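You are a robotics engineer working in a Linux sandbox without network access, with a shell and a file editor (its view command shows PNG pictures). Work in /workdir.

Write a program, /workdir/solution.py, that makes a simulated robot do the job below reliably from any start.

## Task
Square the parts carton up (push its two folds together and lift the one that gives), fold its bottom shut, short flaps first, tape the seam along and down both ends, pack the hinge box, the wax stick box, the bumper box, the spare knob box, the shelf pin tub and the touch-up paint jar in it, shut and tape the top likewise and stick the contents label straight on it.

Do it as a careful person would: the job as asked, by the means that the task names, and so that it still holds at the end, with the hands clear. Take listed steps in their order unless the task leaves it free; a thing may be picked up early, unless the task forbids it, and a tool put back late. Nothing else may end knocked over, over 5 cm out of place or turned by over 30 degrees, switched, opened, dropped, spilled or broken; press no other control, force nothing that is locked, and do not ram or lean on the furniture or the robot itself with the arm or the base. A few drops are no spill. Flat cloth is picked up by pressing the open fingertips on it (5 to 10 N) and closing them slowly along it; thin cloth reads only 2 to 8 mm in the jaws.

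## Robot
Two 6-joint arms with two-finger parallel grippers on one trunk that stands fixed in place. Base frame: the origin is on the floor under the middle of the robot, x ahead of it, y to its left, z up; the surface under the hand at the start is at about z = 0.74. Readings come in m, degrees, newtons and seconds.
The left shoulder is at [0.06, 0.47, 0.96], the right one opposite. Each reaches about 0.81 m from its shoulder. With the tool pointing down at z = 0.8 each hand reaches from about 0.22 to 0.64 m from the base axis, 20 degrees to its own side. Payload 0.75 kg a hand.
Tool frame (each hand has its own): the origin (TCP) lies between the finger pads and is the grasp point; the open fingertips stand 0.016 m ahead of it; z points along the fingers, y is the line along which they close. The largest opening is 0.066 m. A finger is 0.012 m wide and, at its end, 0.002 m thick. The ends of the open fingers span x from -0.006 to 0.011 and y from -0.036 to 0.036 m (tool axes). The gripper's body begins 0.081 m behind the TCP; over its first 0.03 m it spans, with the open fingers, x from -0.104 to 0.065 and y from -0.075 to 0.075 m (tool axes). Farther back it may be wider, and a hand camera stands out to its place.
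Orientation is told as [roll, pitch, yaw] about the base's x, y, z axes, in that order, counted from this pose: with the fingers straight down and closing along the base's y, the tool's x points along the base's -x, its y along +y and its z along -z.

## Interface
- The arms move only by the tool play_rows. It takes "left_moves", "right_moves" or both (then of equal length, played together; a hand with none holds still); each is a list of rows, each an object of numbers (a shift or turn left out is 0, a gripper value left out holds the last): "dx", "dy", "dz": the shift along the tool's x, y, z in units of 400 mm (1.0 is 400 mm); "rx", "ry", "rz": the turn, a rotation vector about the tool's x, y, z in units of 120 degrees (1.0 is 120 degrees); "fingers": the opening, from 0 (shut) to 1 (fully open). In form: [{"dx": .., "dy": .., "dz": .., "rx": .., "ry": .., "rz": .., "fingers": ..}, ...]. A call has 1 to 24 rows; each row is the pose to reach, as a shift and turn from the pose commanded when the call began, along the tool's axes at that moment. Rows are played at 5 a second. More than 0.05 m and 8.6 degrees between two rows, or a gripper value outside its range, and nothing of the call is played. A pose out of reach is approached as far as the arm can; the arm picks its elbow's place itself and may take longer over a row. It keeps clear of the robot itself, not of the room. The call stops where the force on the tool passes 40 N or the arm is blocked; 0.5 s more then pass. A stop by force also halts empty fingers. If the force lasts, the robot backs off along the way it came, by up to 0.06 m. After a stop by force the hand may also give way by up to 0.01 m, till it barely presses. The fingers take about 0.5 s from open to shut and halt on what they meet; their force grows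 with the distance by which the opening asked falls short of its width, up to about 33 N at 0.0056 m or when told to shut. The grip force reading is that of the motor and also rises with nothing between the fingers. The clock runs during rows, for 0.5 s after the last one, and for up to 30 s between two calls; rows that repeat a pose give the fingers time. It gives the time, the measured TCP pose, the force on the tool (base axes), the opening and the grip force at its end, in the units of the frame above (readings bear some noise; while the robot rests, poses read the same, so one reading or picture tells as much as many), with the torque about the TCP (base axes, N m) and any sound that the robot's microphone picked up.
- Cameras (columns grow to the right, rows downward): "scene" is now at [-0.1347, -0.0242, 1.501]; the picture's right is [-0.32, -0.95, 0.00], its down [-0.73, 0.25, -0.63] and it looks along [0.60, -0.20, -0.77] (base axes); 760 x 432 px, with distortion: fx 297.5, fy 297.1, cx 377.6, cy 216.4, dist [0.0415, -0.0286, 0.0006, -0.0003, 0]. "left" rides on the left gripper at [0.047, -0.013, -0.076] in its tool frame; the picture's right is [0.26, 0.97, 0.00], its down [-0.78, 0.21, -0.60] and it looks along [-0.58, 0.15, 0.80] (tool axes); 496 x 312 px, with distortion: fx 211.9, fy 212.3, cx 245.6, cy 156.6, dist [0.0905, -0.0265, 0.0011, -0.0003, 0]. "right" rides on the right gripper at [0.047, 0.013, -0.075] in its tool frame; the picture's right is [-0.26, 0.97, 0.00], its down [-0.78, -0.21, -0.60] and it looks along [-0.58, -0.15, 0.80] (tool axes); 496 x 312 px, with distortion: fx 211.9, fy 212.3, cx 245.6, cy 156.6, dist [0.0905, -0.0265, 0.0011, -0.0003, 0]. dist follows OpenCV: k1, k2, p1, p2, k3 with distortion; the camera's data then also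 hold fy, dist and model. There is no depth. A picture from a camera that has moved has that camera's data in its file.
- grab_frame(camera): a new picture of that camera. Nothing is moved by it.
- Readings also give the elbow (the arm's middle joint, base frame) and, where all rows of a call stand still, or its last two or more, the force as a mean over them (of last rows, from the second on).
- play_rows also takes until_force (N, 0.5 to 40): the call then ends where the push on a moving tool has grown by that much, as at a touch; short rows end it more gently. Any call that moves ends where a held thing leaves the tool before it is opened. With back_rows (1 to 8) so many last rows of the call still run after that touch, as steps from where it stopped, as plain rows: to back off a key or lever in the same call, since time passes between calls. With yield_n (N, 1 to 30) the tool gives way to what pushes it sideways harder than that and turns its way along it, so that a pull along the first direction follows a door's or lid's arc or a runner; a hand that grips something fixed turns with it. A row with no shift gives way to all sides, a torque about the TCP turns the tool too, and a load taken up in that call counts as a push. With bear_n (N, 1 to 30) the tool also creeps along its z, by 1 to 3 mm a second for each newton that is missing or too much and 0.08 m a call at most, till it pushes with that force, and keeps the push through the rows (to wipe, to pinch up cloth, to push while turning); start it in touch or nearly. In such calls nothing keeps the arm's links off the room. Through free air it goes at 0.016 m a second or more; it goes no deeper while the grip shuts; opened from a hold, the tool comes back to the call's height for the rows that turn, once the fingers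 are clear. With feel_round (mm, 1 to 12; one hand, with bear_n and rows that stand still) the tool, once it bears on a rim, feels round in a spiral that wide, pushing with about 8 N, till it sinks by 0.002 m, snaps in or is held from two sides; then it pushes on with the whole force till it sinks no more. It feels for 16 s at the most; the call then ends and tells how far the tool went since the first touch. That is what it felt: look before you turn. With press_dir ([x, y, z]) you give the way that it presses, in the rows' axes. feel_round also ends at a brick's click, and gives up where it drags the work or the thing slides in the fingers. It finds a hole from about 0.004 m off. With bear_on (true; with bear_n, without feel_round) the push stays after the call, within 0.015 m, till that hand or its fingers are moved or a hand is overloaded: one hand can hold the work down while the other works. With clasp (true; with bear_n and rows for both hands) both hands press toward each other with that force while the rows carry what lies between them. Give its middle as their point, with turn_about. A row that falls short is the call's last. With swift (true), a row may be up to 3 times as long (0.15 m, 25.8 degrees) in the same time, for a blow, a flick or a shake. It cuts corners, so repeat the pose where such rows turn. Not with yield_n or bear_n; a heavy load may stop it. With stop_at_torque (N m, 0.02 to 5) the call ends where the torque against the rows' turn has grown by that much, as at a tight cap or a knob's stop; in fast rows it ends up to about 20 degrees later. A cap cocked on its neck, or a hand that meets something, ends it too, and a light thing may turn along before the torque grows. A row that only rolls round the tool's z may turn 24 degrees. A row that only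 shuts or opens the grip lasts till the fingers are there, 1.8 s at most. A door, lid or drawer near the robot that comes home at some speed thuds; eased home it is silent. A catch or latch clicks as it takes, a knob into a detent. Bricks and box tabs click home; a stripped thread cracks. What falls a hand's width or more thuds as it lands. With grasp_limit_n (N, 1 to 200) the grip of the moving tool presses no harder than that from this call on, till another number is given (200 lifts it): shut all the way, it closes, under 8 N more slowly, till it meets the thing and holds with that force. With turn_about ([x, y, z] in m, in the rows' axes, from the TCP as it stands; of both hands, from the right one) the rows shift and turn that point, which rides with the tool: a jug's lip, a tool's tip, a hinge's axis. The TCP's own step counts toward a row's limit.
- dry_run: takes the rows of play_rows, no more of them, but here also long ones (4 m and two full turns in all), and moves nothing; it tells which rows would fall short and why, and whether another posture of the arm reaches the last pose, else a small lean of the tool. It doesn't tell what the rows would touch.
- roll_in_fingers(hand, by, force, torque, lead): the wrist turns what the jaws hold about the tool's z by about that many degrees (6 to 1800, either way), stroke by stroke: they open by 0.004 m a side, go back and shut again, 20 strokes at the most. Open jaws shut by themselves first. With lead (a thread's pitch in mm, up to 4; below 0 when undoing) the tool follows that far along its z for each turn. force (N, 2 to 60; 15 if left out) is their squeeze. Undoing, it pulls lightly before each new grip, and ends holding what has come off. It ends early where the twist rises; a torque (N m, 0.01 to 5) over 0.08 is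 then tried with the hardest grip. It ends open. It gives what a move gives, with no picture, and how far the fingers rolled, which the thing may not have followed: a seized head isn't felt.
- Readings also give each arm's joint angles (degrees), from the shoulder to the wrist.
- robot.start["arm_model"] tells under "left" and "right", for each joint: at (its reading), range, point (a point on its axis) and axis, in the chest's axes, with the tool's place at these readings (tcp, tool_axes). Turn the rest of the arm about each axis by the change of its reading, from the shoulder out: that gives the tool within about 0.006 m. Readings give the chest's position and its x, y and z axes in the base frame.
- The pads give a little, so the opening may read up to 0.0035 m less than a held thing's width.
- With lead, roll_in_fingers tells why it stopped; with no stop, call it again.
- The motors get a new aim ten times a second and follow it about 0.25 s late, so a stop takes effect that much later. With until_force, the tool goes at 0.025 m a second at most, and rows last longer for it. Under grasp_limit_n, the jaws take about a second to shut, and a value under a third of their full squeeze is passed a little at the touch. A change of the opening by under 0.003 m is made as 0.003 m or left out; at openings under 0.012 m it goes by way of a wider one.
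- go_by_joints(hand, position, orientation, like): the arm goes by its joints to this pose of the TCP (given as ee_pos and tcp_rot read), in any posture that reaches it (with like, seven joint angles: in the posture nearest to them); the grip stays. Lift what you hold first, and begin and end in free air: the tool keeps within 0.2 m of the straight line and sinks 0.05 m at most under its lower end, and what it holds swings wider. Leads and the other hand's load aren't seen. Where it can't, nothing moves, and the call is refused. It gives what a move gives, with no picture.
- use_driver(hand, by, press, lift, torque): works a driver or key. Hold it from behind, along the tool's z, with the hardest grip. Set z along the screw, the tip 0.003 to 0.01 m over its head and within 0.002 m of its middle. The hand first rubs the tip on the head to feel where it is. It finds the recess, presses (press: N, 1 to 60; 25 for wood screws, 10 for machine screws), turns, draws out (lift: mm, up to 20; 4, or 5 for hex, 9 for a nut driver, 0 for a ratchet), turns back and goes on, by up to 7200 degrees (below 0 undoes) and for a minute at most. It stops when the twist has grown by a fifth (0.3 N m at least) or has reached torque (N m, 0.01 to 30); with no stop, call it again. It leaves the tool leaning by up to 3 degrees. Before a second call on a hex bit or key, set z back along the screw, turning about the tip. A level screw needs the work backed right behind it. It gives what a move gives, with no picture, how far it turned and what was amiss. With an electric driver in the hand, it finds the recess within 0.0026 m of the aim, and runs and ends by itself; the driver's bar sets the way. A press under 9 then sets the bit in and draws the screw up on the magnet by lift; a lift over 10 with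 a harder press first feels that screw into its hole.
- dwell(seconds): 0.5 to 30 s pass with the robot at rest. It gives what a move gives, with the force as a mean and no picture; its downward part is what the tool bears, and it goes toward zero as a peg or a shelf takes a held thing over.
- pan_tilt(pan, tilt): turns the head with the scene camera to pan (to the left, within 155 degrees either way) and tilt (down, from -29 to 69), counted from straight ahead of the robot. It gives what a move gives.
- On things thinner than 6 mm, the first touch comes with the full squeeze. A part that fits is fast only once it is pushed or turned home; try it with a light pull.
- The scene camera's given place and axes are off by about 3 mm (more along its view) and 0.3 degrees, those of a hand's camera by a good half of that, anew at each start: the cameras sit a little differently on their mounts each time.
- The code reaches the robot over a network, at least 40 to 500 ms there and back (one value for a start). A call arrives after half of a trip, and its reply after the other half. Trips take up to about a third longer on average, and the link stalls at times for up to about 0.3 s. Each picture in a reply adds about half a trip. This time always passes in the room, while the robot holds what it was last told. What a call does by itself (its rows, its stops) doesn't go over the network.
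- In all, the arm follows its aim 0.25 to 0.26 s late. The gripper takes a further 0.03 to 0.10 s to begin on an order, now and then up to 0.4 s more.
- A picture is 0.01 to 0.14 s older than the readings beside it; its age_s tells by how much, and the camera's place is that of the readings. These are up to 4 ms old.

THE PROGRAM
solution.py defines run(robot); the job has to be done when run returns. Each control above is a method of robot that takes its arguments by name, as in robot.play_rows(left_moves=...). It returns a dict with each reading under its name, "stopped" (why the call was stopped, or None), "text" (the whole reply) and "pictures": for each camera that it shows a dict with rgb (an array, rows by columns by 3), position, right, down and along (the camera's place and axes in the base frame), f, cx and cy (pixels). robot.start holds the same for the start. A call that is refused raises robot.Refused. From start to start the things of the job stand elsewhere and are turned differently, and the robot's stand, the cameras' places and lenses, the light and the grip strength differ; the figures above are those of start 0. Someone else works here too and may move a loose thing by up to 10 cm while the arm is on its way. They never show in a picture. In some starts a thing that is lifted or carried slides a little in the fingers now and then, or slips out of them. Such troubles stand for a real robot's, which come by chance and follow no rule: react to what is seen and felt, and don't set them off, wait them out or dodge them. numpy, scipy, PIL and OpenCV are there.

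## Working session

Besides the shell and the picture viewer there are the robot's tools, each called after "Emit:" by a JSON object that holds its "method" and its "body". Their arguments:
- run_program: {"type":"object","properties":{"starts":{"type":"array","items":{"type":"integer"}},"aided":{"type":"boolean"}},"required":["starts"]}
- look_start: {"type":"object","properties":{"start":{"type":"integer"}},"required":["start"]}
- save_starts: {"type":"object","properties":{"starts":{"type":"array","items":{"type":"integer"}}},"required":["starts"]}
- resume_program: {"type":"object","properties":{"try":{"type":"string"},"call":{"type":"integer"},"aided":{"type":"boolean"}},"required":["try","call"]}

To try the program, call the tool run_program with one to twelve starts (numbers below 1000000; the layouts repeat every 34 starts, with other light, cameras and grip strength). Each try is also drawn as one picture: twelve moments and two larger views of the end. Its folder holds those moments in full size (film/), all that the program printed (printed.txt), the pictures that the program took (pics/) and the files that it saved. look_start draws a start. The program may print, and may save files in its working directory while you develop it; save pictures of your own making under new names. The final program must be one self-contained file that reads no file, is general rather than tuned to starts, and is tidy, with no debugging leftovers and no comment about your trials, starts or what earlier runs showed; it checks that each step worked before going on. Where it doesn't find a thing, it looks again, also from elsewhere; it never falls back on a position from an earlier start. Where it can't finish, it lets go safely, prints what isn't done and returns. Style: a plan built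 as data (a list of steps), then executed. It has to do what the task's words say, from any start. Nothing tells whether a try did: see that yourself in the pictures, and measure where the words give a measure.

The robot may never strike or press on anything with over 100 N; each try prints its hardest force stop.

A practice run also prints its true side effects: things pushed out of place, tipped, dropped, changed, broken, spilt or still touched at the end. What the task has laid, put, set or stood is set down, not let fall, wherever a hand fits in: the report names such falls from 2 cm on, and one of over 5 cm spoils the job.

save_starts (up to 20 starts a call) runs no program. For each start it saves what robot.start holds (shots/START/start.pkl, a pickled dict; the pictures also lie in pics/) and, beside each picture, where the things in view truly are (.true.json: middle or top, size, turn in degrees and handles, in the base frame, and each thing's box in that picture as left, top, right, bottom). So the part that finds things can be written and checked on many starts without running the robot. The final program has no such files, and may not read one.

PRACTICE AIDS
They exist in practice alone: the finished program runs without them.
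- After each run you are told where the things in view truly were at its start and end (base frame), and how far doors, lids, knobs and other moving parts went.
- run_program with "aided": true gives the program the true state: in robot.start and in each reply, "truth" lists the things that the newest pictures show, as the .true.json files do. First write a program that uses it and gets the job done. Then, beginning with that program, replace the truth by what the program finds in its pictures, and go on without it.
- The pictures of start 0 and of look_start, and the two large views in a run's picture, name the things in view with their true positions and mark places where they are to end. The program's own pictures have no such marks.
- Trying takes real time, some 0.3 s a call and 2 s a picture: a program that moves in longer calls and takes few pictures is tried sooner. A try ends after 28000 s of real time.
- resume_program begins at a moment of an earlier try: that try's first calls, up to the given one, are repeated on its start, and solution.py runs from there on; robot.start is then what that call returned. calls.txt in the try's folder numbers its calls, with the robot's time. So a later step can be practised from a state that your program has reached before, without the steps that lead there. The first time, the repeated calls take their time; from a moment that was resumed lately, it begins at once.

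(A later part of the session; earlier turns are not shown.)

Emit:
{"method": "run_program", "body": {"starts": [20,21,22,23,24,25,26,27,28,29]}}

```text
start 20: the program ran to its end; ended at 1759 s after 867 calls; force stops 0; side effects: none; picture: runs/101_start20/film.png
truly, at the start (base frame, m): hinge box middle [0.369, 0.155, 0.76], turned 14.0 degrees; parts carton inside top [0.489, -0.212, 0.828], turned -113.0 degrees; wax stick box middle [0.337, 0.041, 0.751], turned -106.0 degrees; bumper box middle [0.414, 0.069, 0.75], turned 113.0 degrees; spare knob box middle [0.416, -0.021, 0.76], turned 94.0 degrees; shelf pin tub middle [0.451, 0.167, 0.757], turned -9.0 degrees; touch-up paint jar middle [0.58, -0.045, 0.761], turned 127.0 degrees; contents label middle [0.545, 0.09, 0.815], turned -102.0 degrees; parts carton back bottom flap middle [0.376, -0.348, 0.752], turned to 0.0 degrees (shut 90.0, open 0.0); parts carton right bottom flap middle [0.366, -0.382, 0.745], turned to -0.0 degrees (shut 90.0, open 0.0); parts carton back wall middle [0.463, -0.386, 0.752], turned to 178.0 degrees (shut 90.0, open 0.0); parts carton front bottom flap middle [0.443, -0.192, 0.742], turned to 0.0 degrees (shut 90.0, open 0.0); green light lead middle [0.396, 0.27, 0.743]; parts carton left bottom flap middle [0.461, -0.162, 0.749], turned to 0.0 degrees (shut 90.0, open 0.0); label feeder middle [0.571, 0.085, 0.777], turned -102.0 degrees; green plug middle [0.506, 0.222, 0.747], turned -90.0 degrees
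truly, at the end (base frame, m): parts carton middle [0.467, -0.103, 0.792], turned -64.0 degrees; contents label middle [0.432, -0.123, 0.845], turned -155.0 degrees; blue light lead middle [0.396, 0.455, 0.743]; blue plug middle [0.506, 0.503, 0.747], turned -90.0 degrees; blue plug middle [0.506, 0.407, 0.747], turned -90.0 degrees; green light lead middle [0.396, 0.27, 0.743]; green plug middle [0.506, 0.318, 0.747], turned -90.0 degrees; red tape gun middle [0.468, -0.643, 0.769], turned 7.0 degrees; green plug middle [0.506, 0.222, 0.747], turned -90.0 degrees
truly, parts that move: parts carton back bottom flap turns from 90 (shut) to 0 (open) degrees: 0 at the start, 0 to 90.3 on the way, 90 at the end; parts carton right bottom flap turns from 90 (shut) to 0 (open) degrees: -0 at the start, -0 to 139.8 on the way, 89.7 at the end; parts carton back wall turns from 90 (shut) to 0 (open) degrees: 178 at the start, 45 to 178 on the way, 90.2 at the end; parts carton front bottom flap turns from 90 (shut) to 0 (open) degrees: 0 at the start, 0 to 90.3 on the way, 90 at the end; parts carton left bottom flap turns from 90 (shut) to 0 (open) degrees: 0 at the start, 0 to 139.1 on the way, 89.7 at the end; parts carton left wall turns from 90 (shut) to 0 (open) degrees: 2 at the start, 2 to 135 on the way, 89.8 at the end; parts carton left top flap turns from 90 (shut) to 0 (open) degrees: 0 at the start, 0 to 139.3 on the way, 90 at the end; parts carton front top flap turns from 90 (shut) to 0 (open) degrees: 0 at the start, -0.4 to 90.3 on the way, 90.3 at the end
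Trouble: something slipped out of the left hand
The carton is packed, taped and labelled.

start 21: the program ran to its end; ended at 1653 s after 813 calls; force stops 0; side effects: none; picture: runs/101_start21/film.png
truly, at the start (base frame, m): hinge box middle [0.336, 0.104, 0.76], turned -146.0 degrees; parts carton inside top [0.412, -0.169, 0.828], turned -103.0 degrees; wax stick box middle [0.406, 0.012, 0.751], turned -18.0 degrees; bumper box middle [0.593, 0.226, 0.75], turned 179.0 degrees; spare knob box middle [0.425, 0.096, 0.76], turned -93.0 degrees; shelf pin tub middle [0.456, 0.173, 0.757], turned -74.0 degrees; touch-up paint jar middle [0.383, 0.203, 0.761], turned -90.0 degrees; contents label middle [0.605, 0.077, 0.815], turned -69.0 degrees; parts carton left bottom flap middle [0.376, -0.125, 0.749], turned to 0.0 degrees (shut 90.0, open 0.0); parts carton front bottom flap middle [0.364, -0.158, 0.742], turned to 0.0 degrees (shut 90.0, open 0.0); parts carton left wall middle [0.463, -0.145, 0.749], turned to 2.0 degrees (shut 90.0, open 0.0); parts carton back bottom flap middle [0.326, -0.324, 0.752], turned to 0.0 degrees (shut 90.0, open 0.0); parts carton back wall middle [0.418, -0.345, 0.752], turned to 178.0 degrees (shut 90.0, open 0.0); parts carton left top flap middle [0.551, -0.165, 0.749], turned to 0.0 degrees (shut 90.0, open 0.0); parts carton front top flap middle [0.547, -0.2, 0.742], turned to 0.0 degrees (shut 90.0, open 0.0); green light lead middle [0.396, 0.32, 0.743]
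truly, at the end (base frame, m): parts carton middle [0.482, -0.086, 0.792], turned -64.0 degrees; contents label middle [0.445, -0.104, 0.845], turned -154.0 degrees; blue light lead middle [0.396, 0.505, 0.743]; green light lead middle [0.396, 0.32, 0.743]; blue plug middle [0.506, 0.457, 0.747], turned -90.0 degrees; green plug middle [0.506, 0.368, 0.747], turned -90.0 degrees; blue plug middle [0.506, 0.553, 0.747], turned -90.0 degrees; green plug middle [0.506, 0.272, 0.747], turned -90.0 degrees; red tape gun middle [0.468, -0.567, 0.769], turned -4.0 degrees
truly, parts that move: parts carton left bottom flap turns from 90 (shut) to 0 (open) degrees: 0 at the start, 0 to 138.9 on the way, 89.7 at the end; parts carton front bottom flap turns from 90 (shut) to 0 (open) degrees: 0 at the start, 0 to 90.3 on the way, 90 at the end; parts carton left wall turns from 90 (shut) to 0 (open) degrees: 2 at the start, 2 to 135 on the way, 89.7 at the end; parts carton back bottom flap turns from 90 (shut) to 0 (open) degrees: 0 at the start, 0 to 90.3 on the way, 90 at the end; parts carton back wall turns from 90 (shut) to 0 (open) degrees: 178 at the start, 45 to 178 on the way, 90.3 at the end; parts carton left top flap turns from 90 (shut) to 0 (open) degrees: 0 at the start, 0 to 138.8 on the way, 90 at the end; parts carton front top flap turns from 90 (shut) to 0 (open) degrees: 0 at the start, -1.8 to 90.3 on the way, 90.3 at the end; parts carton back top flap turns from 90 (shut) to 0 (open) degrees: 0 at the start, 0 to 90.3 on the way, 89.8 at the end
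Trouble: something slipped out of the left hand
The carton is packed, taped and labelled.

start 22: the program ran to its end; ended at 1889 s after 838 calls; force stops 0; side effects: none; picture: runs/101_start22/film.png
truly, at the start (base frame, m): parts carton middle [0.526, -0.312, 0.742], turned -89.0 degrees; hinge box middle [0.345, -0.003, 0.76], turned 71.0 degrees; parts carton inside top [0.481, -0.312, 0.828], turned -89.0 degrees; wax stick box middle [0.345, -0.095, 0.751], turned -174.0 degrees; bumper box middle [0.419, 0.058, 0.75], turned -85.0 degrees; spare knob box middle [0.43, -0.069, 0.76], turned -89.0 degrees; shelf pin tub middle [0.507, 0.064, 0.757], turned -160.0 degrees; touch-up paint jar middle [0.505, -0.099, 0.761], turned -157.0 degrees; contents label middle [0.626, -0.056, 0.815], turned -55.0 degrees; parts carton left bottom flap middle [0.435, -0.278, 0.749], turned to 0.0 degrees (shut 90.0, open 0.0); parts carton front bottom flap middle [0.432, -0.313, 0.742], turned to 0.0 degrees (shut 90.0, open 0.0); green light lead middle [0.396, 0.17, 0.743]; parts carton left wall middle [0.525, -0.277, 0.749], turned to 2.0 degrees (shut 90.0, open 0.0); green plug middle [0.506, 0.122, 0.747], turned -90.0 degrees; parts carton back bottom flap middle [0.434, -0.483, 0.752], turned to 0.0 degrees (shut 90.0, open 0.0); parts carton back wall middle [0.528, -0.482, 0.752], turned to 178.0 degrees (shut 90.0, open 0.0)
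truly, at the end (base frame, m): parts carton middle [0.482, -0.087, 0.792], turned -64.0 degrees; contents label middle [0.626, -0.056, 0.815], turned -55.0 degrees; blue light lead middle [0.396, 0.355, 0.743]; blue plug middle [0.506, 0.403, 0.747], turned -90.0 degrees; blue plug middle [0.506, 0.307, 0.747], turned -90.0 degrees; red tape gun middle [0.488, -0.697, 0.769], turned 2.0 degrees; green light lead middle [0.396, 0.17, 0.743]; green plug middle [0.506, 0.218, 0.747], turned -90.0 degrees
truly, parts that move: parts carton left bottom flap turns from 90 (shut) to 0 (open) degrees: 0 at the start, 0 to 139.2 on the way, 89.7 at the end; parts carton front bottom flap turns from 90 (shut) to 0 (open) degrees: 0 at the start, 0 to 90.3 on the way, 90 at the end; parts carton left wall turns from 90 (shut) to 0 (open) degrees: 2 at the start, 2 to 135 on the way, 89.7 at the end; parts carton back bottom flap turns from 90 (shut) to 0 (open) degrees: 0 at the start, 0 to 90.3 on the way, 90 at the end; parts carton back wall turns from 90 (shut) to 0 (open) degrees: 178 at the start, 45 to 178 on the way, 90.3 at the end; parts carton right bottom flap turns from 90 (shut) to 0 (open) degrees: -0 at the start, -0 to 139.7 on the way, 89.7 at the end; parts carton left top flap turns from 90 (shut) to 0 (open) degrees: 0 at the start, 0 to 139 on the way, 90 at the end; parts carton back top flap turns from 90 (shut) to 0 (open) degrees: 0 at the start, 0 to 90.3 on the way, 89.9 at the end
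Trouble: there is no place for the carton that both hands can reach
Trouble: there is no place for the carton that both hands can reach
Trouble: there is no place for the carton that both hands can reach
Trouble: there is no place for the carton that both hands can reach
Not done: lay the label on; press the label on, straight

start 23: the program ran to its end; ended at 1538 s after 841 calls; force stops 0; side effects: none; picture: runs/101_start23/film.png
truly, at the start (base frame, m): parts carton middle [0.405, -0.194, 0.742], turned -83.0 degrees; hinge box middle [0.385, 0.181, 0.76], turned -176.0 degrees; parts carton inside top [0.36, -0.2, 0.828], turned -83.0 degrees; wax stick box middle [0.357, -0.009, 0.751], turned 66.0 degrees; bumper box middle [0.526, 0.173, 0.75], turned -17.0 degrees; spare knob box middle [0.422, 0.098, 0.76], turned 81.0 degrees; shelf pin tub middle [0.513, 0.091, 0.757], turned -105.0 degrees; touch-up paint jar middle [0.478, 0.019, 0.761], turned 136.0 degrees; contents label middle [0.637, 0.129, 0.815], turned -118.0 degrees; parts carton left bottom flap middle [0.311, -0.17, 0.749], turned to 0.0 degrees (shut 90.0, open 0.0); parts carton front bottom flap middle [0.311, -0.206, 0.742], turned to 0.0 degrees (shut 90.0, open 0.0); parts carton left wall middle [0.4, -0.159, 0.749], turned to 2.0 degrees (shut 90.0, open 0.0); parts carton back bottom flap middle [0.332, -0.374, 0.752], turned to 0.0 degrees (shut 90.0, open 0.0); parts carton back wall middle [0.425, -0.363, 0.752], turned to 178.0 degrees (shut 90.0, open 0.0); parts carton left top flap middle [0.49, -0.148, 0.749], turned to 0.0 degrees (shut 90.0, open 0.0); parts carton front top flap middle [0.498, -0.183, 0.742], turned to 0.0 degrees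 (shut 90.0, open 0.0)
truly, at the end (base frame, m): parts carton middle [0.47, -0.102, 0.792], turned -64.0 degrees; contents label middle [0.434, -0.122, 0.845], turned -154.0 degrees; blue light lead middle [0.396, 0.505, 0.743]; green light lead middle [0.396, 0.32, 0.743]; blue plug middle [0.506, 0.457, 0.747], turned -90.0 degrees; green plug middle [0.506, 0.368, 0.747], turned -90.0 degrees; blue plug middle [0.506, 0.553, 0.747], turned -90.0 degrees; green plug middle [0.506, 0.272, 0.747], turned -90.0 degrees
truly, parts that move: parts carton left bottom flap turns from 90 (shut) to 0 (open) degrees: 0 at the start, 0 to 139.2 on the way, 89.7 at the end; parts carton front bottom flap turns from 90 (shut) to 0 (open) degrees: 0 at the start, 0 to 90.3 on the way, 90 at the end; parts carton left wall turns from 90 (shut) to 0 (open) degrees: 2 at the start, 2 to 135 on the way, 89.8 at the end; parts carton back bottom flap turns from 90 (shut) to 0 (open) degrees: 0 at the start, 0 to 90.3 on the way, 90 at the end; parts carton back wall turns from 90 (shut) to 0 (open) degrees: 178 at the start, 45 to 178 on the way, 90.2 at the end; parts carton left top flap turns from 90 (shut) to 0 (open) degrees: 0 at the start, 0 to 139.1 on the way, 90 at the end; parts carton front top flap turns from 90 (shut) to 0 (open) degrees: 0 at the start, -0.5 to 90.3 on the way, 90.3 at the end; parts carton back top flap turns from 90 (shut) to 0 (open) degrees: 0 at the start, 0 to 90.3 on the way, 89.9 at the end
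The carton is packed, taped and labelled.

start 24: the program ran to its end; ended at 1812 s after 911 calls; force stops 0; side effects: none; picture: runs/101_start24/film.png
truly, at the start (base frame, m): parts carton middle [0.47, -0.26, 0.742], turned -90.0 degrees; hinge box middle [0.345, 0.065, 0.76], turned -92.0 degrees; parts carton inside top [0.425, -0.26, 0.828], turned -90.0 degrees; wax stick box middle [0.346, -0.078, 0.751], turned -123.0 degrees; bumper box middle [0.544, 0.112, 0.75], turned -158.0 degrees; spare knob box middle [0.439, 0.103, 0.76], turned 92.0 degrees; shelf pin tub middle [0.561, -0.105, 0.757], turned 72.0 degrees; touch-up paint jar middle [0.415, 0.038, 0.761], turned -56.0 degrees; contents label middle [0.59, 0.005, 0.815], turned -90.0 degrees; parts carton back bottom flap middle [0.376, -0.43, 0.752], turned to 0.0 degrees (shut 90.0, open 0.0); green light lead middle [0.396, 0.22, 0.743]; parts carton back wall middle [0.47, -0.43, 0.752], turned to 178.0 degrees (shut 90.0, open 0.0); parts carton front bottom flap middle [0.376, -0.26, 0.742], turned to 0.0 degrees (shut 90.0, open 0.0); parts carton left bottom flap middle [0.38, -0.225, 0.749], turned to 0.0 degrees (shut 90.0, open 0.0); green plug middle [0.506, 0.172, 0.747], turned -90.0 degrees; parts carton left wall middle [0.47, -0.225, 0.749], turned to 2.0 degrees (shut 90.0, open 0.0)
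truly, at the end (base frame, m): parts carton middle [0.483, -0.101, 0.792], turned -65.0 degrees; contents label middle [0.447, -0.121, 0.845], turned -155.0 degrees; blue light lead middle [0.396, 0.405, 0.743]; blue plug middle [0.506, 0.453, 0.747], turned -90.0 degrees; blue plug middle [0.506, 0.357, 0.747], turned -90.0 degrees; green light lead middle [0.396, 0.22, 0.743]; green plug middle [0.506, 0.268, 0.747], turned -90.0 degrees; red tape gun middle [0.493, -0.688, 0.769], turned 9.0 degrees
truly, parts that move: parts carton back bottom flap turns from 90 (shut) to 0 (open) degrees: 0 at the start, 0 to 90.3 on the way, 90 at the end; parts carton back wall turns from 90 (shut) to 0 (open) degrees: 178 at the start, 45 to 178 on the way, 90.2 at the end; parts carton front bottom flap turns from 90 (shut) to 0 (open) degrees: 0 at the start, 0 to 90.3 on the way, 90 at the end; parts carton left bottom flap turns from 90 (shut) to 0 (open) degrees: 0 at the start, 0 to 139.1 on the way, 89.7 at the end; parts carton left wall turns from 90 (shut) to 0 (open) degrees: 2 at the start, 2 to 135 on the way, 89.8 at the end; parts carton right bottom flap turns from 90 (shut) to 0 (open) degrees: -0 at the start, -0 to 139.5 on the way, 89.7 at the end; parts carton left top flap turns from 90 (shut) to 0 (open) degrees: 0 at the start, 0 to 138.8 on the way, 90 at the end; parts carton front top flap turns from 90 (shut) to 0 (open) degrees: 0 at the start, -1.4 to 90.3 on the way, 90.3 at the end
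Trouble: the fingers missed the wax stick box
Trouble: something slipped out of the left hand
The carton is packed, taped and labelled.

start 25: the program ran to its end; ended at 1563 s after 816 calls; force stops 0; side effects: none; picture: runs/101_start25/film.png
truly, at the start (base frame, m): parts carton middle [0.449, -0.182, 0.742], turned -96.0 degrees; hinge box middle [0.504, 0.14, 0.76], turned 85.0 degrees; parts carton inside top [0.404, -0.177, 0.828], turned -96.0 degrees; wax stick box middle [0.416, 0.072, 0.751], turned -23.0 degrees; bumper box middle [0.423, 0.225, 0.75], turned 172.0 degrees; spare knob box middle [0.416, -0.01, 0.76], turned 10.0 degrees; shelf pin tub middle [0.302, 0.017, 0.757], turned 90.0 degrees; touch-up paint jar middle [0.574, 0.203, 0.761], turned -4.0 degrees; contents label middle [0.59, 0.105, 0.815], turned -90.0 degrees; parts carton left bottom flap middle [0.363, -0.138, 0.749], turned to 0.0 degrees (shut 90.0, open 0.0); parts carton front bottom flap middle [0.355, -0.172, 0.742], turned to 0.0 degrees (shut 90.0, open 0.0); parts carton left wall middle [0.452, -0.147, 0.749], turned to 2.0 degrees (shut 90.0, open 0.0); parts carton back bottom flap middle [0.337, -0.341, 0.752], turned to 0.0 degrees (shut 90.0, open 0.0); parts carton back wall middle [0.43, -0.351, 0.752], turned to 178.0 degrees (shut 90.0, open 0.0); parts carton left top flap middle [0.542, -0.157, 0.749], turned to 0.0 degrees (shut 90.0, open 0.0); parts carton front top flap middle [0.542, -0.193, 0.742], turned to 0.0 degrees (shut 90.0, open 0.0)
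truly, at the end (base frame, m): parts carton middle [0.469, -0.083, 0.792], turned -64.0 degrees; contents label middle [0.432, -0.103, 0.845], turned -154.0 degrees; blue light lead middle [0.396, 0.505, 0.743]; green light lead middle [0.396, 0.32, 0.743]; blue plug middle [0.506, 0.457, 0.747], turned -90.0 degrees; blue plug middle [0.506, 0.553, 0.747], turned -90.0 degrees; green plug middle [0.506, 0.368, 0.747], turned -90.0 degrees; green plug middle [0.506, 0.272, 0.747], turned -90.0 degrees; red tape gun middle [0.488, -0.593, 0.769], turned 8.0 degrees
truly, parts that move: parts carton left bottom flap turns from 90 (shut) to 0 (open) degrees: 0 at the start, 0 to 138.8 on the way, 89.7 at the end; parts carton front bottom flap turns from 90 (shut) to 0 (open) degrees: 0 at the start, 0 to 90.3 on the way, 90 at the end; parts carton left wall turns from 90 (shut) to 0 (open) degrees: 2 at the start, 2 to 135 on the way, 89.6 at the end; parts carton back bottom flap turns from 90 (shut) to 0 (open) degrees: 0 at the start, 0 to 90.3 on the way, 90 at the end; parts carton back wall turns from 90 (shut) to 0 (open) degrees: 178 at the start, 45 to 178 on the way, 90.4 at the end; parts carton left top flap turns from 90 (shut) to 0 (open) degrees: 0 at the start, 0 to 138.9 on the way, 90 at the end; parts carton front top flap turns from 90 (shut) to 0 (open) degrees: 0 at the start, -0.4 to 90.3 on the way, 90.3 at the end; parts carton back top flap turns from 90 (shut) to 0 (open) degrees: 0 at the start, -0.1 to 90.3 on the way, 89.8 at the end
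The carton is packed, taped and labelled.

start 26: the program ran to its end; ended at 1709 s after 838 calls; force stops 2, the hardest at 40 N; side effects: none; picture: runs/101_start26/film.png
truly, at the start (base frame, m): hinge box middle [0.338, 0.092, 0.76], turned -132.0 degrees; parts carton inside top [0.316, -0.303, 0.829], turned -73.0 degrees; wax stick box middle [0.292, -0.063, 0.751], turned 122.0 degrees; bumper box middle [0.374, -0.018, 0.75], turned -66.0 degrees; spare knob box middle [0.55, 0.096, 0.76], turned 48.0 degrees; shelf pin tub middle [0.461, 0.009, 0.757], turned 174.0 degrees; touch-up paint jar middle [0.451, -0.103, 0.761], turned 8.0 degrees; contents label middle [0.601, -0.04, 0.815], turned -74.0 degrees; parts carton back wall middle [0.408, -0.453, 0.752], turned to 178.0 degrees (shut 90.0, open 0.0); parts carton back top flap middle [0.498, -0.425, 0.752], turned to 0.0 degrees (shut 90.0, open 0.0); parts carton left wall middle [0.348, -0.257, 0.749], turned to 2.0 degrees (shut 90.0, open 0.0); blue plug middle [0.456, 0.453, 0.747], turned -90.0 degrees; parts carton front top flap middle [0.448, -0.263, 0.742], turned to 0.0 degrees (shut 90.0, open 0.0); parts carton back bottom flap middle [0.318, -0.48, 0.752], turned to 0.0 degrees (shut 90.0, open 0.0); parts carton left top flap middle [0.434, -0.23, 0.749], turned to 0.0 degrees (shut 90.0, open 0.0); parts carton front bottom flap middle [0.269, -0.318, 0.742], turned to 0.0 degrees (shut 90.0, open 0.0)
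truly, at the end (base frame, m): parts carton middle [0.439, -0.166, 0.792], turned -71.0 degrees; contents label middle [0.4, -0.181, 0.845], turned -162.0 degrees; blue light lead middle [0.346, 0.405, 0.743]; blue plug middle [0.456, 0.453, 0.747], turned -90.0 degrees; blue plug middle [0.456, 0.357, 0.747], turned -90.0 degrees; red tape gun middle [0.434, -0.656, 0.769], turned 7.0 degrees; green plug middle [0.456, 0.268, 0.747], turned -90.0 degrees; green light lead middle [0.346, 0.22, 0.743]; green plug middle [0.456, 0.172, 0.747], turned -90.0 degrees
truly, parts that move: parts carton back wall turns from 90 (shut) to 0 (open) degrees: 178 at the start, 45 to 178 on the way, 90.2 at the end; parts carton back top flap turns from 90 (shut) to 0 (open) degrees: 0 at the start, 0 to 90.3 on the way, 89.7 at the end; parts carton left wall turns from 90 (shut) to 0 (open) degrees: 2 at the start, 2 to 135 on the way, 89.8 at the end; parts carton front top flap turns from 90 (shut) to 0 (open) degrees: 0 at the start, -1 to 90.3 on the way, 90.3 at the end; parts carton back bottom flap turns from 90 (shut) to 0 (open) degrees: 0 at the start, 0 to 90.3 on the way, 90 at the end; parts carton left top flap turns from 90 (shut) to 0 (open) degrees: 0 at the start, 0 to 138.7 on the way, 90 at the end; parts carton front bottom flap turns from 90 (shut) to 0 (open) degrees: 0 at the start, 0 to 90.3 on the way, 90 at the end; parts carton left bottom flap turns from 90 (shut) to 0 (open) degrees: 0 at the start, 0 to 139.1 on the way, 89.7 at the end
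Trouble: the hands do not bear on the carton's folds
The carton is packed, taped and labelled.

start 27: the program ran to its end; ended at 1364 s after 685 calls; force stops 0; side effects: none; picture: runs/101_start27/film.png
truly, at the start (base frame, m): hinge box middle [0.33, 0.043, 0.76], turned -85.0 degrees; parts carton inside top [0.475, -0.275, 0.828], turned -93.0 degrees; wax stick box middle [0.433, -0.079, 0.751], turned -156.0 degrees; bumper box middle [0.473, 0.076, 0.75], turned -55.0 degrees; spare knob box middle [0.561, 0.102, 0.76], turned 97.0 degrees; shelf pin tub middle [0.53, -0.052, 0.757], turned 33.0 degrees; touch-up paint jar middle [0.314, -0.038, 0.761], turned 8.0 degrees; contents label middle [0.618, -0.044, 0.815], turned -82.0 degrees; parts carton left bottom flap middle [0.432, -0.237, 0.749], turned to 0.0 degrees (shut 90.0, open 0.0); parts carton front bottom flap middle [0.426, -0.272, 0.742], turned to 0.0 degrees (shut 90.0, open 0.0); green light lead middle [0.396, 0.22, 0.743]; green plug middle [0.506, 0.172, 0.747], turned -90.0 degrees; parts carton left wall middle [0.522, -0.242, 0.749], turned to 2.0 degrees (shut 90.0, open 0.0); parts carton back bottom flap middle [0.416, -0.441, 0.752], turned to 0.0 degrees (shut 90.0, open 0.0); green plug middle [0.506, 0.268, 0.747], turned -90.0 degrees; parts carton right bottom flap middle [0.418, -0.477, 0.745], turned to -0.0 degrees (shut 90.0, open 0.0)
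truly, at the end (base frame, m): parts carton middle [0.436, -0.018, 0.792], turned -78.0 degrees; hinge box middle [0.337, 0.498, 0.76], turned 0.0 degrees; wax stick box middle [0.46, 0.5, 0.751], turned -180.0 degrees; bumper box middle [0.336, 0.684, 0.75], turned 0.0 degrees; spare knob box middle [0.401, 0.596, 0.76], turned 90.0 degrees; shelf pin tub middle [0.458, 0.314, 0.757], turned 33.0 degrees; touch-up paint jar middle [0.337, 0.314, 0.761], turned 4.0 degrees; contents label middle [0.618, -0.044, 0.815], turned -82.0 degrees; blue light lead middle [0.396, 0.405, 0.743]; blue plug middle [0.506, 0.453, 0.747], turned -90.0 degrees; blue plug middle [0.506, 0.357, 0.747], turned -90.0 degrees; green light lead middle [0.396, 0.22, 0.743]; green plug middle [0.506, 0.268, 0.747], turned -90.0 degrees; parts carton left top flap middle [0.325, 0.08, 0.882], turned to 1.2 degrees (shut 90.0, open 0.0)
truly, parts that move: parts carton left bottom flap turns from 90 (shut) to 0 (open) degrees: 0 at the start, 0 to 139.2 on the way, 89.7 at the end; parts carton front bottom flap turns from 90 (shut) to 0 (open) degrees: 0 at the start, 0 to 90.3 on the way, 90 at the end; parts carton left wall turns from 90 (shut) to 0 (open) degrees: 2 at the start, 2 to 135 on the way, 89.2 at the end; parts carton back bottom flap turns from 90 (shut) to 0 (open) degrees: 0 at the start, 0 to 90.3 on the way, 90 at the end; parts carton right bottom flap turns from 90 (shut) to 0 (open) degrees: -0 at the start, -0 to 139.5 on the way, 89.7 at the end; parts carton left top flap turns from 90 (shut) to 0 (open) degrees: 0 at the start, 0 to 9.3 on the way, 1.2 at the end; parts carton front top flap turns from 90 (shut) to 0 (open) degrees: 0 at the start, 0 to 1 on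 the way, 0.7 at the end; parts carton back wall turns from 90 (shut) to 0 (open) degrees: 178 at the start, 45 to 178 on the way, 90.8 at the end
Trouble: something slipped out of the right hand
Trouble: the carton is not where it was put
Trouble: the left arm does not reach [0.348 0.002 0.985]
Trouble: the left hand cannot bring the wax stick box into the carton
Trouble: the left hand cannot bring the wax stick box into the carton
Trouble: the left hand cannot bring the wax stick box into the carton
Not done: pack the wax stick box; pack the bumper box; pack the hinge box; pack the touch-up paint jar; pack the shelf pin tub; pack the spare knob box; fold the top shut, short flaps first; tape the top; put the tape gun back; lay the label on; press the label on, straight

start 28: the program ran to its end; ended at 1790 s after 879 calls; force stops 2, the hardest at 40 N; side effects: none; picture: runs/101_start28/film.png
truly, at the start (base frame, m): parts carton middle [0.457, -0.32, 0.742], turned -92.0 degrees; hinge box middle [0.314, 0.054, 0.76], turned -93.0 degrees; parts carton inside top [0.413, -0.318, 0.828], turned -92.0 degrees; wax stick box middle [0.311, -0.107, 0.751], turned -70.0 degrees; bumper box middle [0.408, -0.006, 0.75], turned 95.0 degrees; spare knob box middle [0.474, 0.013, 0.76], turned -89.0 degrees; shelf pin tub middle [0.477, -0.121, 0.757], turned 67.0 degrees; touch-up paint jar middle [0.38, 0.067, 0.761], turned 2.0 degrees; contents label middle [0.572, -0.046, 0.815], turned -95.0 degrees; green plug middle [0.456, 0.122, 0.747], turned -90.0 degrees; green light lead middle [0.346, 0.17, 0.743]; parts carton left bottom flap middle [0.369, -0.281, 0.749], turned to 0.0 degrees (shut 90.0, open 0.0); parts carton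 front bottom flap middle [0.363, -0.316, 0.742], turned to 0.0 degrees (shut 90.0, open 0.0); parts carton left wall middle [0.459, -0.285, 0.749], turned to 2.0 degrees (shut 90.0, open 0.0); green plug middle [0.456, 0.218, 0.747], turned -90.0 degrees; label feeder middle [0.598, -0.048, 0.777], turned -95.0 degrees
truly, at the end (base frame, m): parts carton middle [0.439, -0.121, 0.792], turned -71.0 degrees; contents label middle [0.398, -0.135, 0.845], turned -162.0 degrees; blue light lead middle [0.346, 0.355, 0.743]; blue plug middle [0.456, 0.403, 0.747], turned -90.0 degrees; blue plug middle [0.456, 0.307, 0.747], turned -90.0 degrees; red tape gun middle [0.415, -0.693, 0.769], turned 9.0 degrees; green plug middle [0.456, 0.218, 0.747], turned -90.0 degrees; green light lead middle [0.346, 0.17, 0.743]
truly, parts that move: parts carton left bottom flap turns from 90 (shut) to 0 (open) degrees: 0 at the start, 0 to 139 on the way, 89.7 at the end; parts carton front bottom flap turns from 90 (shut) to 0 (open) degrees: 0 at the start, 0 to 90.3 on the way, 90 at the end; parts carton left wall turns from 90 (shut) to 0 (open) degrees: 2 at the start, 2 to 135 on the way, 89.7 at the end; parts carton back bottom flap turns from 90 (shut) to 0 (open) degrees: 0 at the start, 0 to 90.3 on the way, 90 at the end; parts carton right bottom flap turns from 90 (shut) to 0 (open) degrees: -0 at the start, -0 to 139.8 on the way, 89.7 at the end; parts carton left top flap turns from 90 (shut) to 0 (open) degrees: 0 at the start, 0 to 138.7 on the way, 90 at the end; parts carton back wall turns from 90 (shut) to 0 (open) degrees: 178 at the start, 45 to 178 on the way, 90.3 at the end; parts carton back top flap turns from 90 (shut) to 0 (open) degrees: 0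 at the start, 0 to 90.3 on the way, 89.7 at the end
Trouble: the right hand finds no grip on the hinge box
The carton is packed, taped and labelled.

start 29: the program ran to its end; ended at 441 s after 235 calls; force stops 0; side effects: none; picture: runs/101_start29/film.png
truly, at the start (base frame, m): parts carton middle [0.422, -0.206, 0.742], turned -85.0 degrees; hinge box middle [0.339, 0.066, 0.76], turned 59.0 degrees; parts carton inside top [0.377, -0.21, 0.828], turned -85.0 degrees; wax stick box middle [0.515, 0.031, 0.751], turned 165.0 degrees; bumper box middle [0.444, 0.112, 0.75], turned -176.0 degrees; spare knob box middle [0.358, -0.045, 0.76], turned 0.0 degrees; shelf pin tub middle [0.654, 0.091, 0.757], turned 50.0 degrees; touch-up paint jar middle [0.495, -0.045, 0.761], turned -90.0 degrees; contents label middle [0.614, -0.05, 0.815], turned -87.0 degrees; parts carton left wall middle [0.419, -0.171, 0.749], turned to 2.0 degrees (shut 90.0, open 0.0); parts carton front bottom flap middle [0.328, -0.214, 0.742], turned to 0.0 degrees (shut 90.0, open 0.0); parts carton left bottom flap middle [0.329, -0.179, 0.749], turned to 0.0 degrees (shut 90.0, open 0.0); parts carton back wall middle [0.436, -0.376, 0.752], turned to 178.0 degrees (shut 90.0, open 0.0); parts carton back bottom flap middle [0.342, -0.383, 0.752], turned to 0.0 degrees (shut 90.0, open 0.0); parts carton left top flap middle [0.508, -0.164, 0.749], turned to 0.0 degrees (shut 90.0, open 0.0); parts carton front top flap middle [0.515, -0.199, 0.742], turned to 0.0 degrees (shut 90.0, open 0.0)
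truly, at the end (base frame, m): hinge box middle [0.337, 0.498, 0.76], turned 0.0 degrees; parts carton inside top [0.377, -0.21, 0.828], turned -85.0 degrees; wax stick box middle [0.346, 0.69, 0.751], turned -179.0 degrees; bumper box middle [0.343, 0.316, 0.75], turned 180.0 degrees; spare knob box middle [0.404, 0.405, 0.76], turned -90.0 degrees; shelf pin tub middle [0.654, 0.091, 0.757], turned 50.0 degrees; touch-up paint jar middle [0.45, 0.315, 0.761], turned -30.0 degrees; contents label middle [0.614, -0.05, 0.815], turned -87.0 degrees; blue light lead middle [0.396, 0.405, 0.743]; blue plug middle [0.506, 0.453, 0.747], turned -90.0 degrees; blue plug middle [0.506, 0.357, 0.747], turned -90.0 degrees; green light lead middle [0.396, 0.22, 0.743]; green plug middle [0.506, 0.268, 0.747], turned -90.0 degrees; red tape gun middle [0.487, -0.661, 0.769], turned 5.0 degrees; parts carton right bottom flap middle [0.349, -0.418, 0.745], turned to -0.0 degrees (shut 90.0, open 0.0); parts carton back bottom flap middle [0.342, -0.383, 0.752], turned to 0.0 degrees (shut 90.0, open 0.0)
truly, parts that move: parts carton left wall turns from 90 (shut) to 0 (open) degrees: 2 at the start, 2 to 2 on the way, 2 at the end; parts carton front bottom flap turns from 90 (shut) to 0 (open) degrees: 0 at the start, 0 to 0 on the way, 0 at the end; parts carton left bottom flap turns from 90 (shut) to 0 (open) degrees: 0 at the start, 0 to 0 on the way, 0 at the end; parts carton back wall turns from 90 (shut) to 0 (open) degrees: 178 at the start, 178 to 178 on the way, 178 at the end; parts carton back bottom flap turns from 90 (shut) to 0 (open) degrees: 0 at the start, 0 to 0 on the way, 0 at the end; parts carton left top flap turns from 90 (shut) to 0 (open) degrees: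 0 at the start, 0 to 0 on the way, 0 at the end; parts carton front top flap turns from 90 (shut) to 0 (open) degrees: 0 at the start, 0 to 0 on the way, 0 at the end; parts carton back top flap turns from 90 (shut) to 0 (open) degrees: 0 at the start, 0 to 0 on the way, 0 at the end
Trouble: the fingers missed the shelf pin tub
Trouble: the fingers missed the shelf pin tub
Trouble: the fingers missed the shelf pin tub
Trouble: the fingers missed the shelf pin tub
Trouble: the fingers missed the shelf pin tub
Not done: set the items aside; square the carton up; stand the carton bottom up; fold the bottom shut, short flaps first; tape the bottom; put the tape gun back; turn the carton over; pack the wax stick box; pack the bumper box; pack the hinge box; pack the touch-up paint jar; pack the shelf pin tub; pack the spare knob box; fold the top shut, short flaps first; tape the top; lay the label on; press the label on, straight
```

View /workdir/runs/101_start29/film.png

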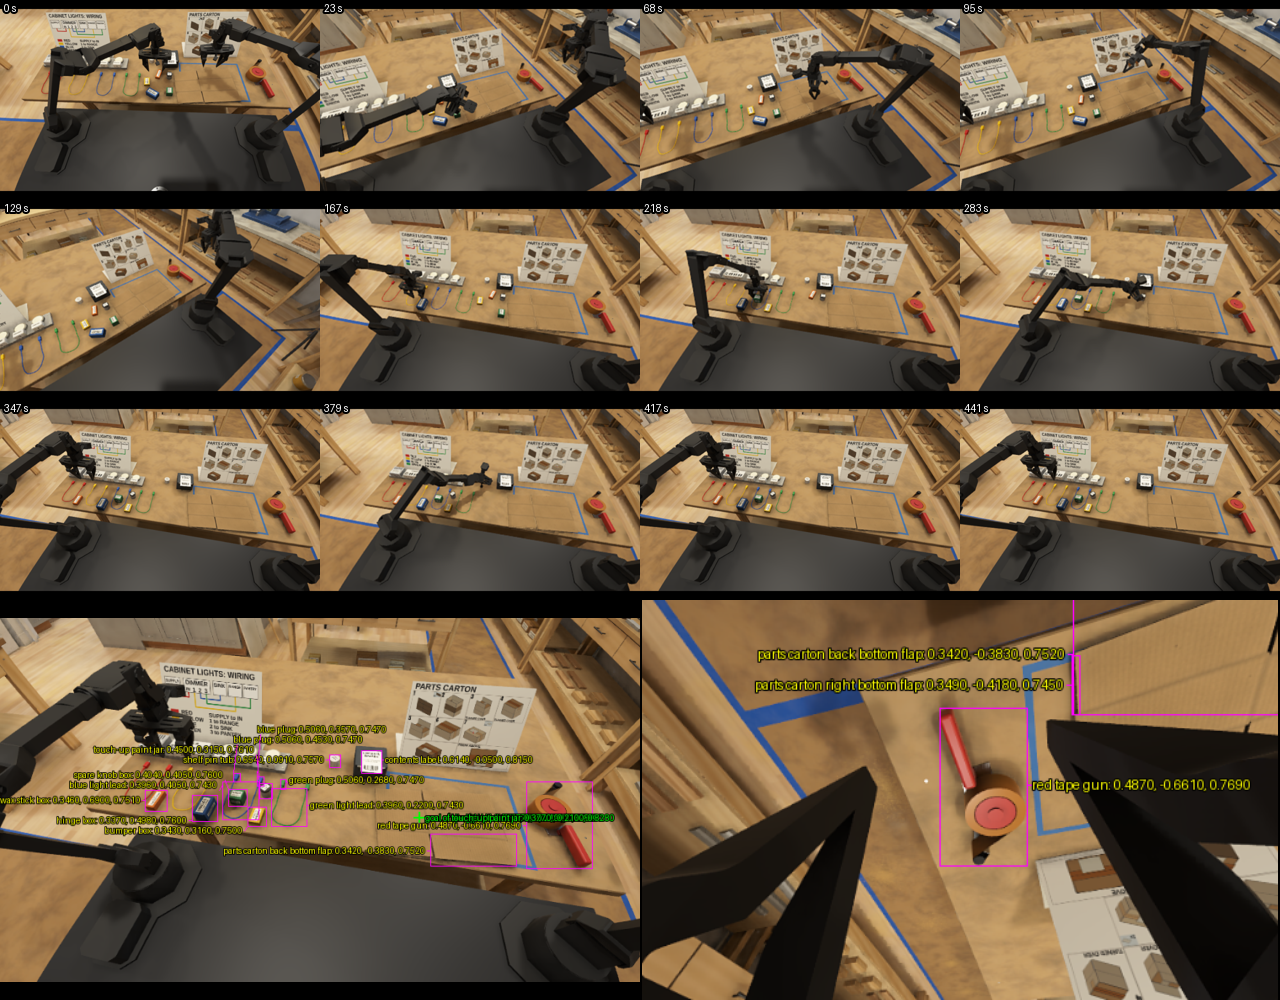

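```bash
cd /workdir; ls runs/101_start29 runs/101_start29/film; ls runs/101_start29/pics | wc -l; wc -l src/*.py
```

```text
runs/101_start29:
calls.txt
film
film.png
pics
printed.txt
solution.py

runs/101_start29/film:
00_0s.png
01_23s.png
02_68s.png
03_95s.png
04_129s.png
05_167s.png
06_218s.png
07_283s.png
08_347s.png
09_379s.png
10_417s.png
11_441s.png
114
    10 src/calib.py
   169 src/cam.py
   110 src/carton.py
   448 src/core.py
    88 src/dev.py
   100 src/dev2.py
   285 src/finding.py
   140 src/old_skills.py
    91 src/plan.py
   864 src/skills.py
    72 src/steps0.py
    51 src/steps1.py
   127 src/things.py
   173 src/vision.py
   212 src/ways.py
   276 src/world.py
  3216 total
```

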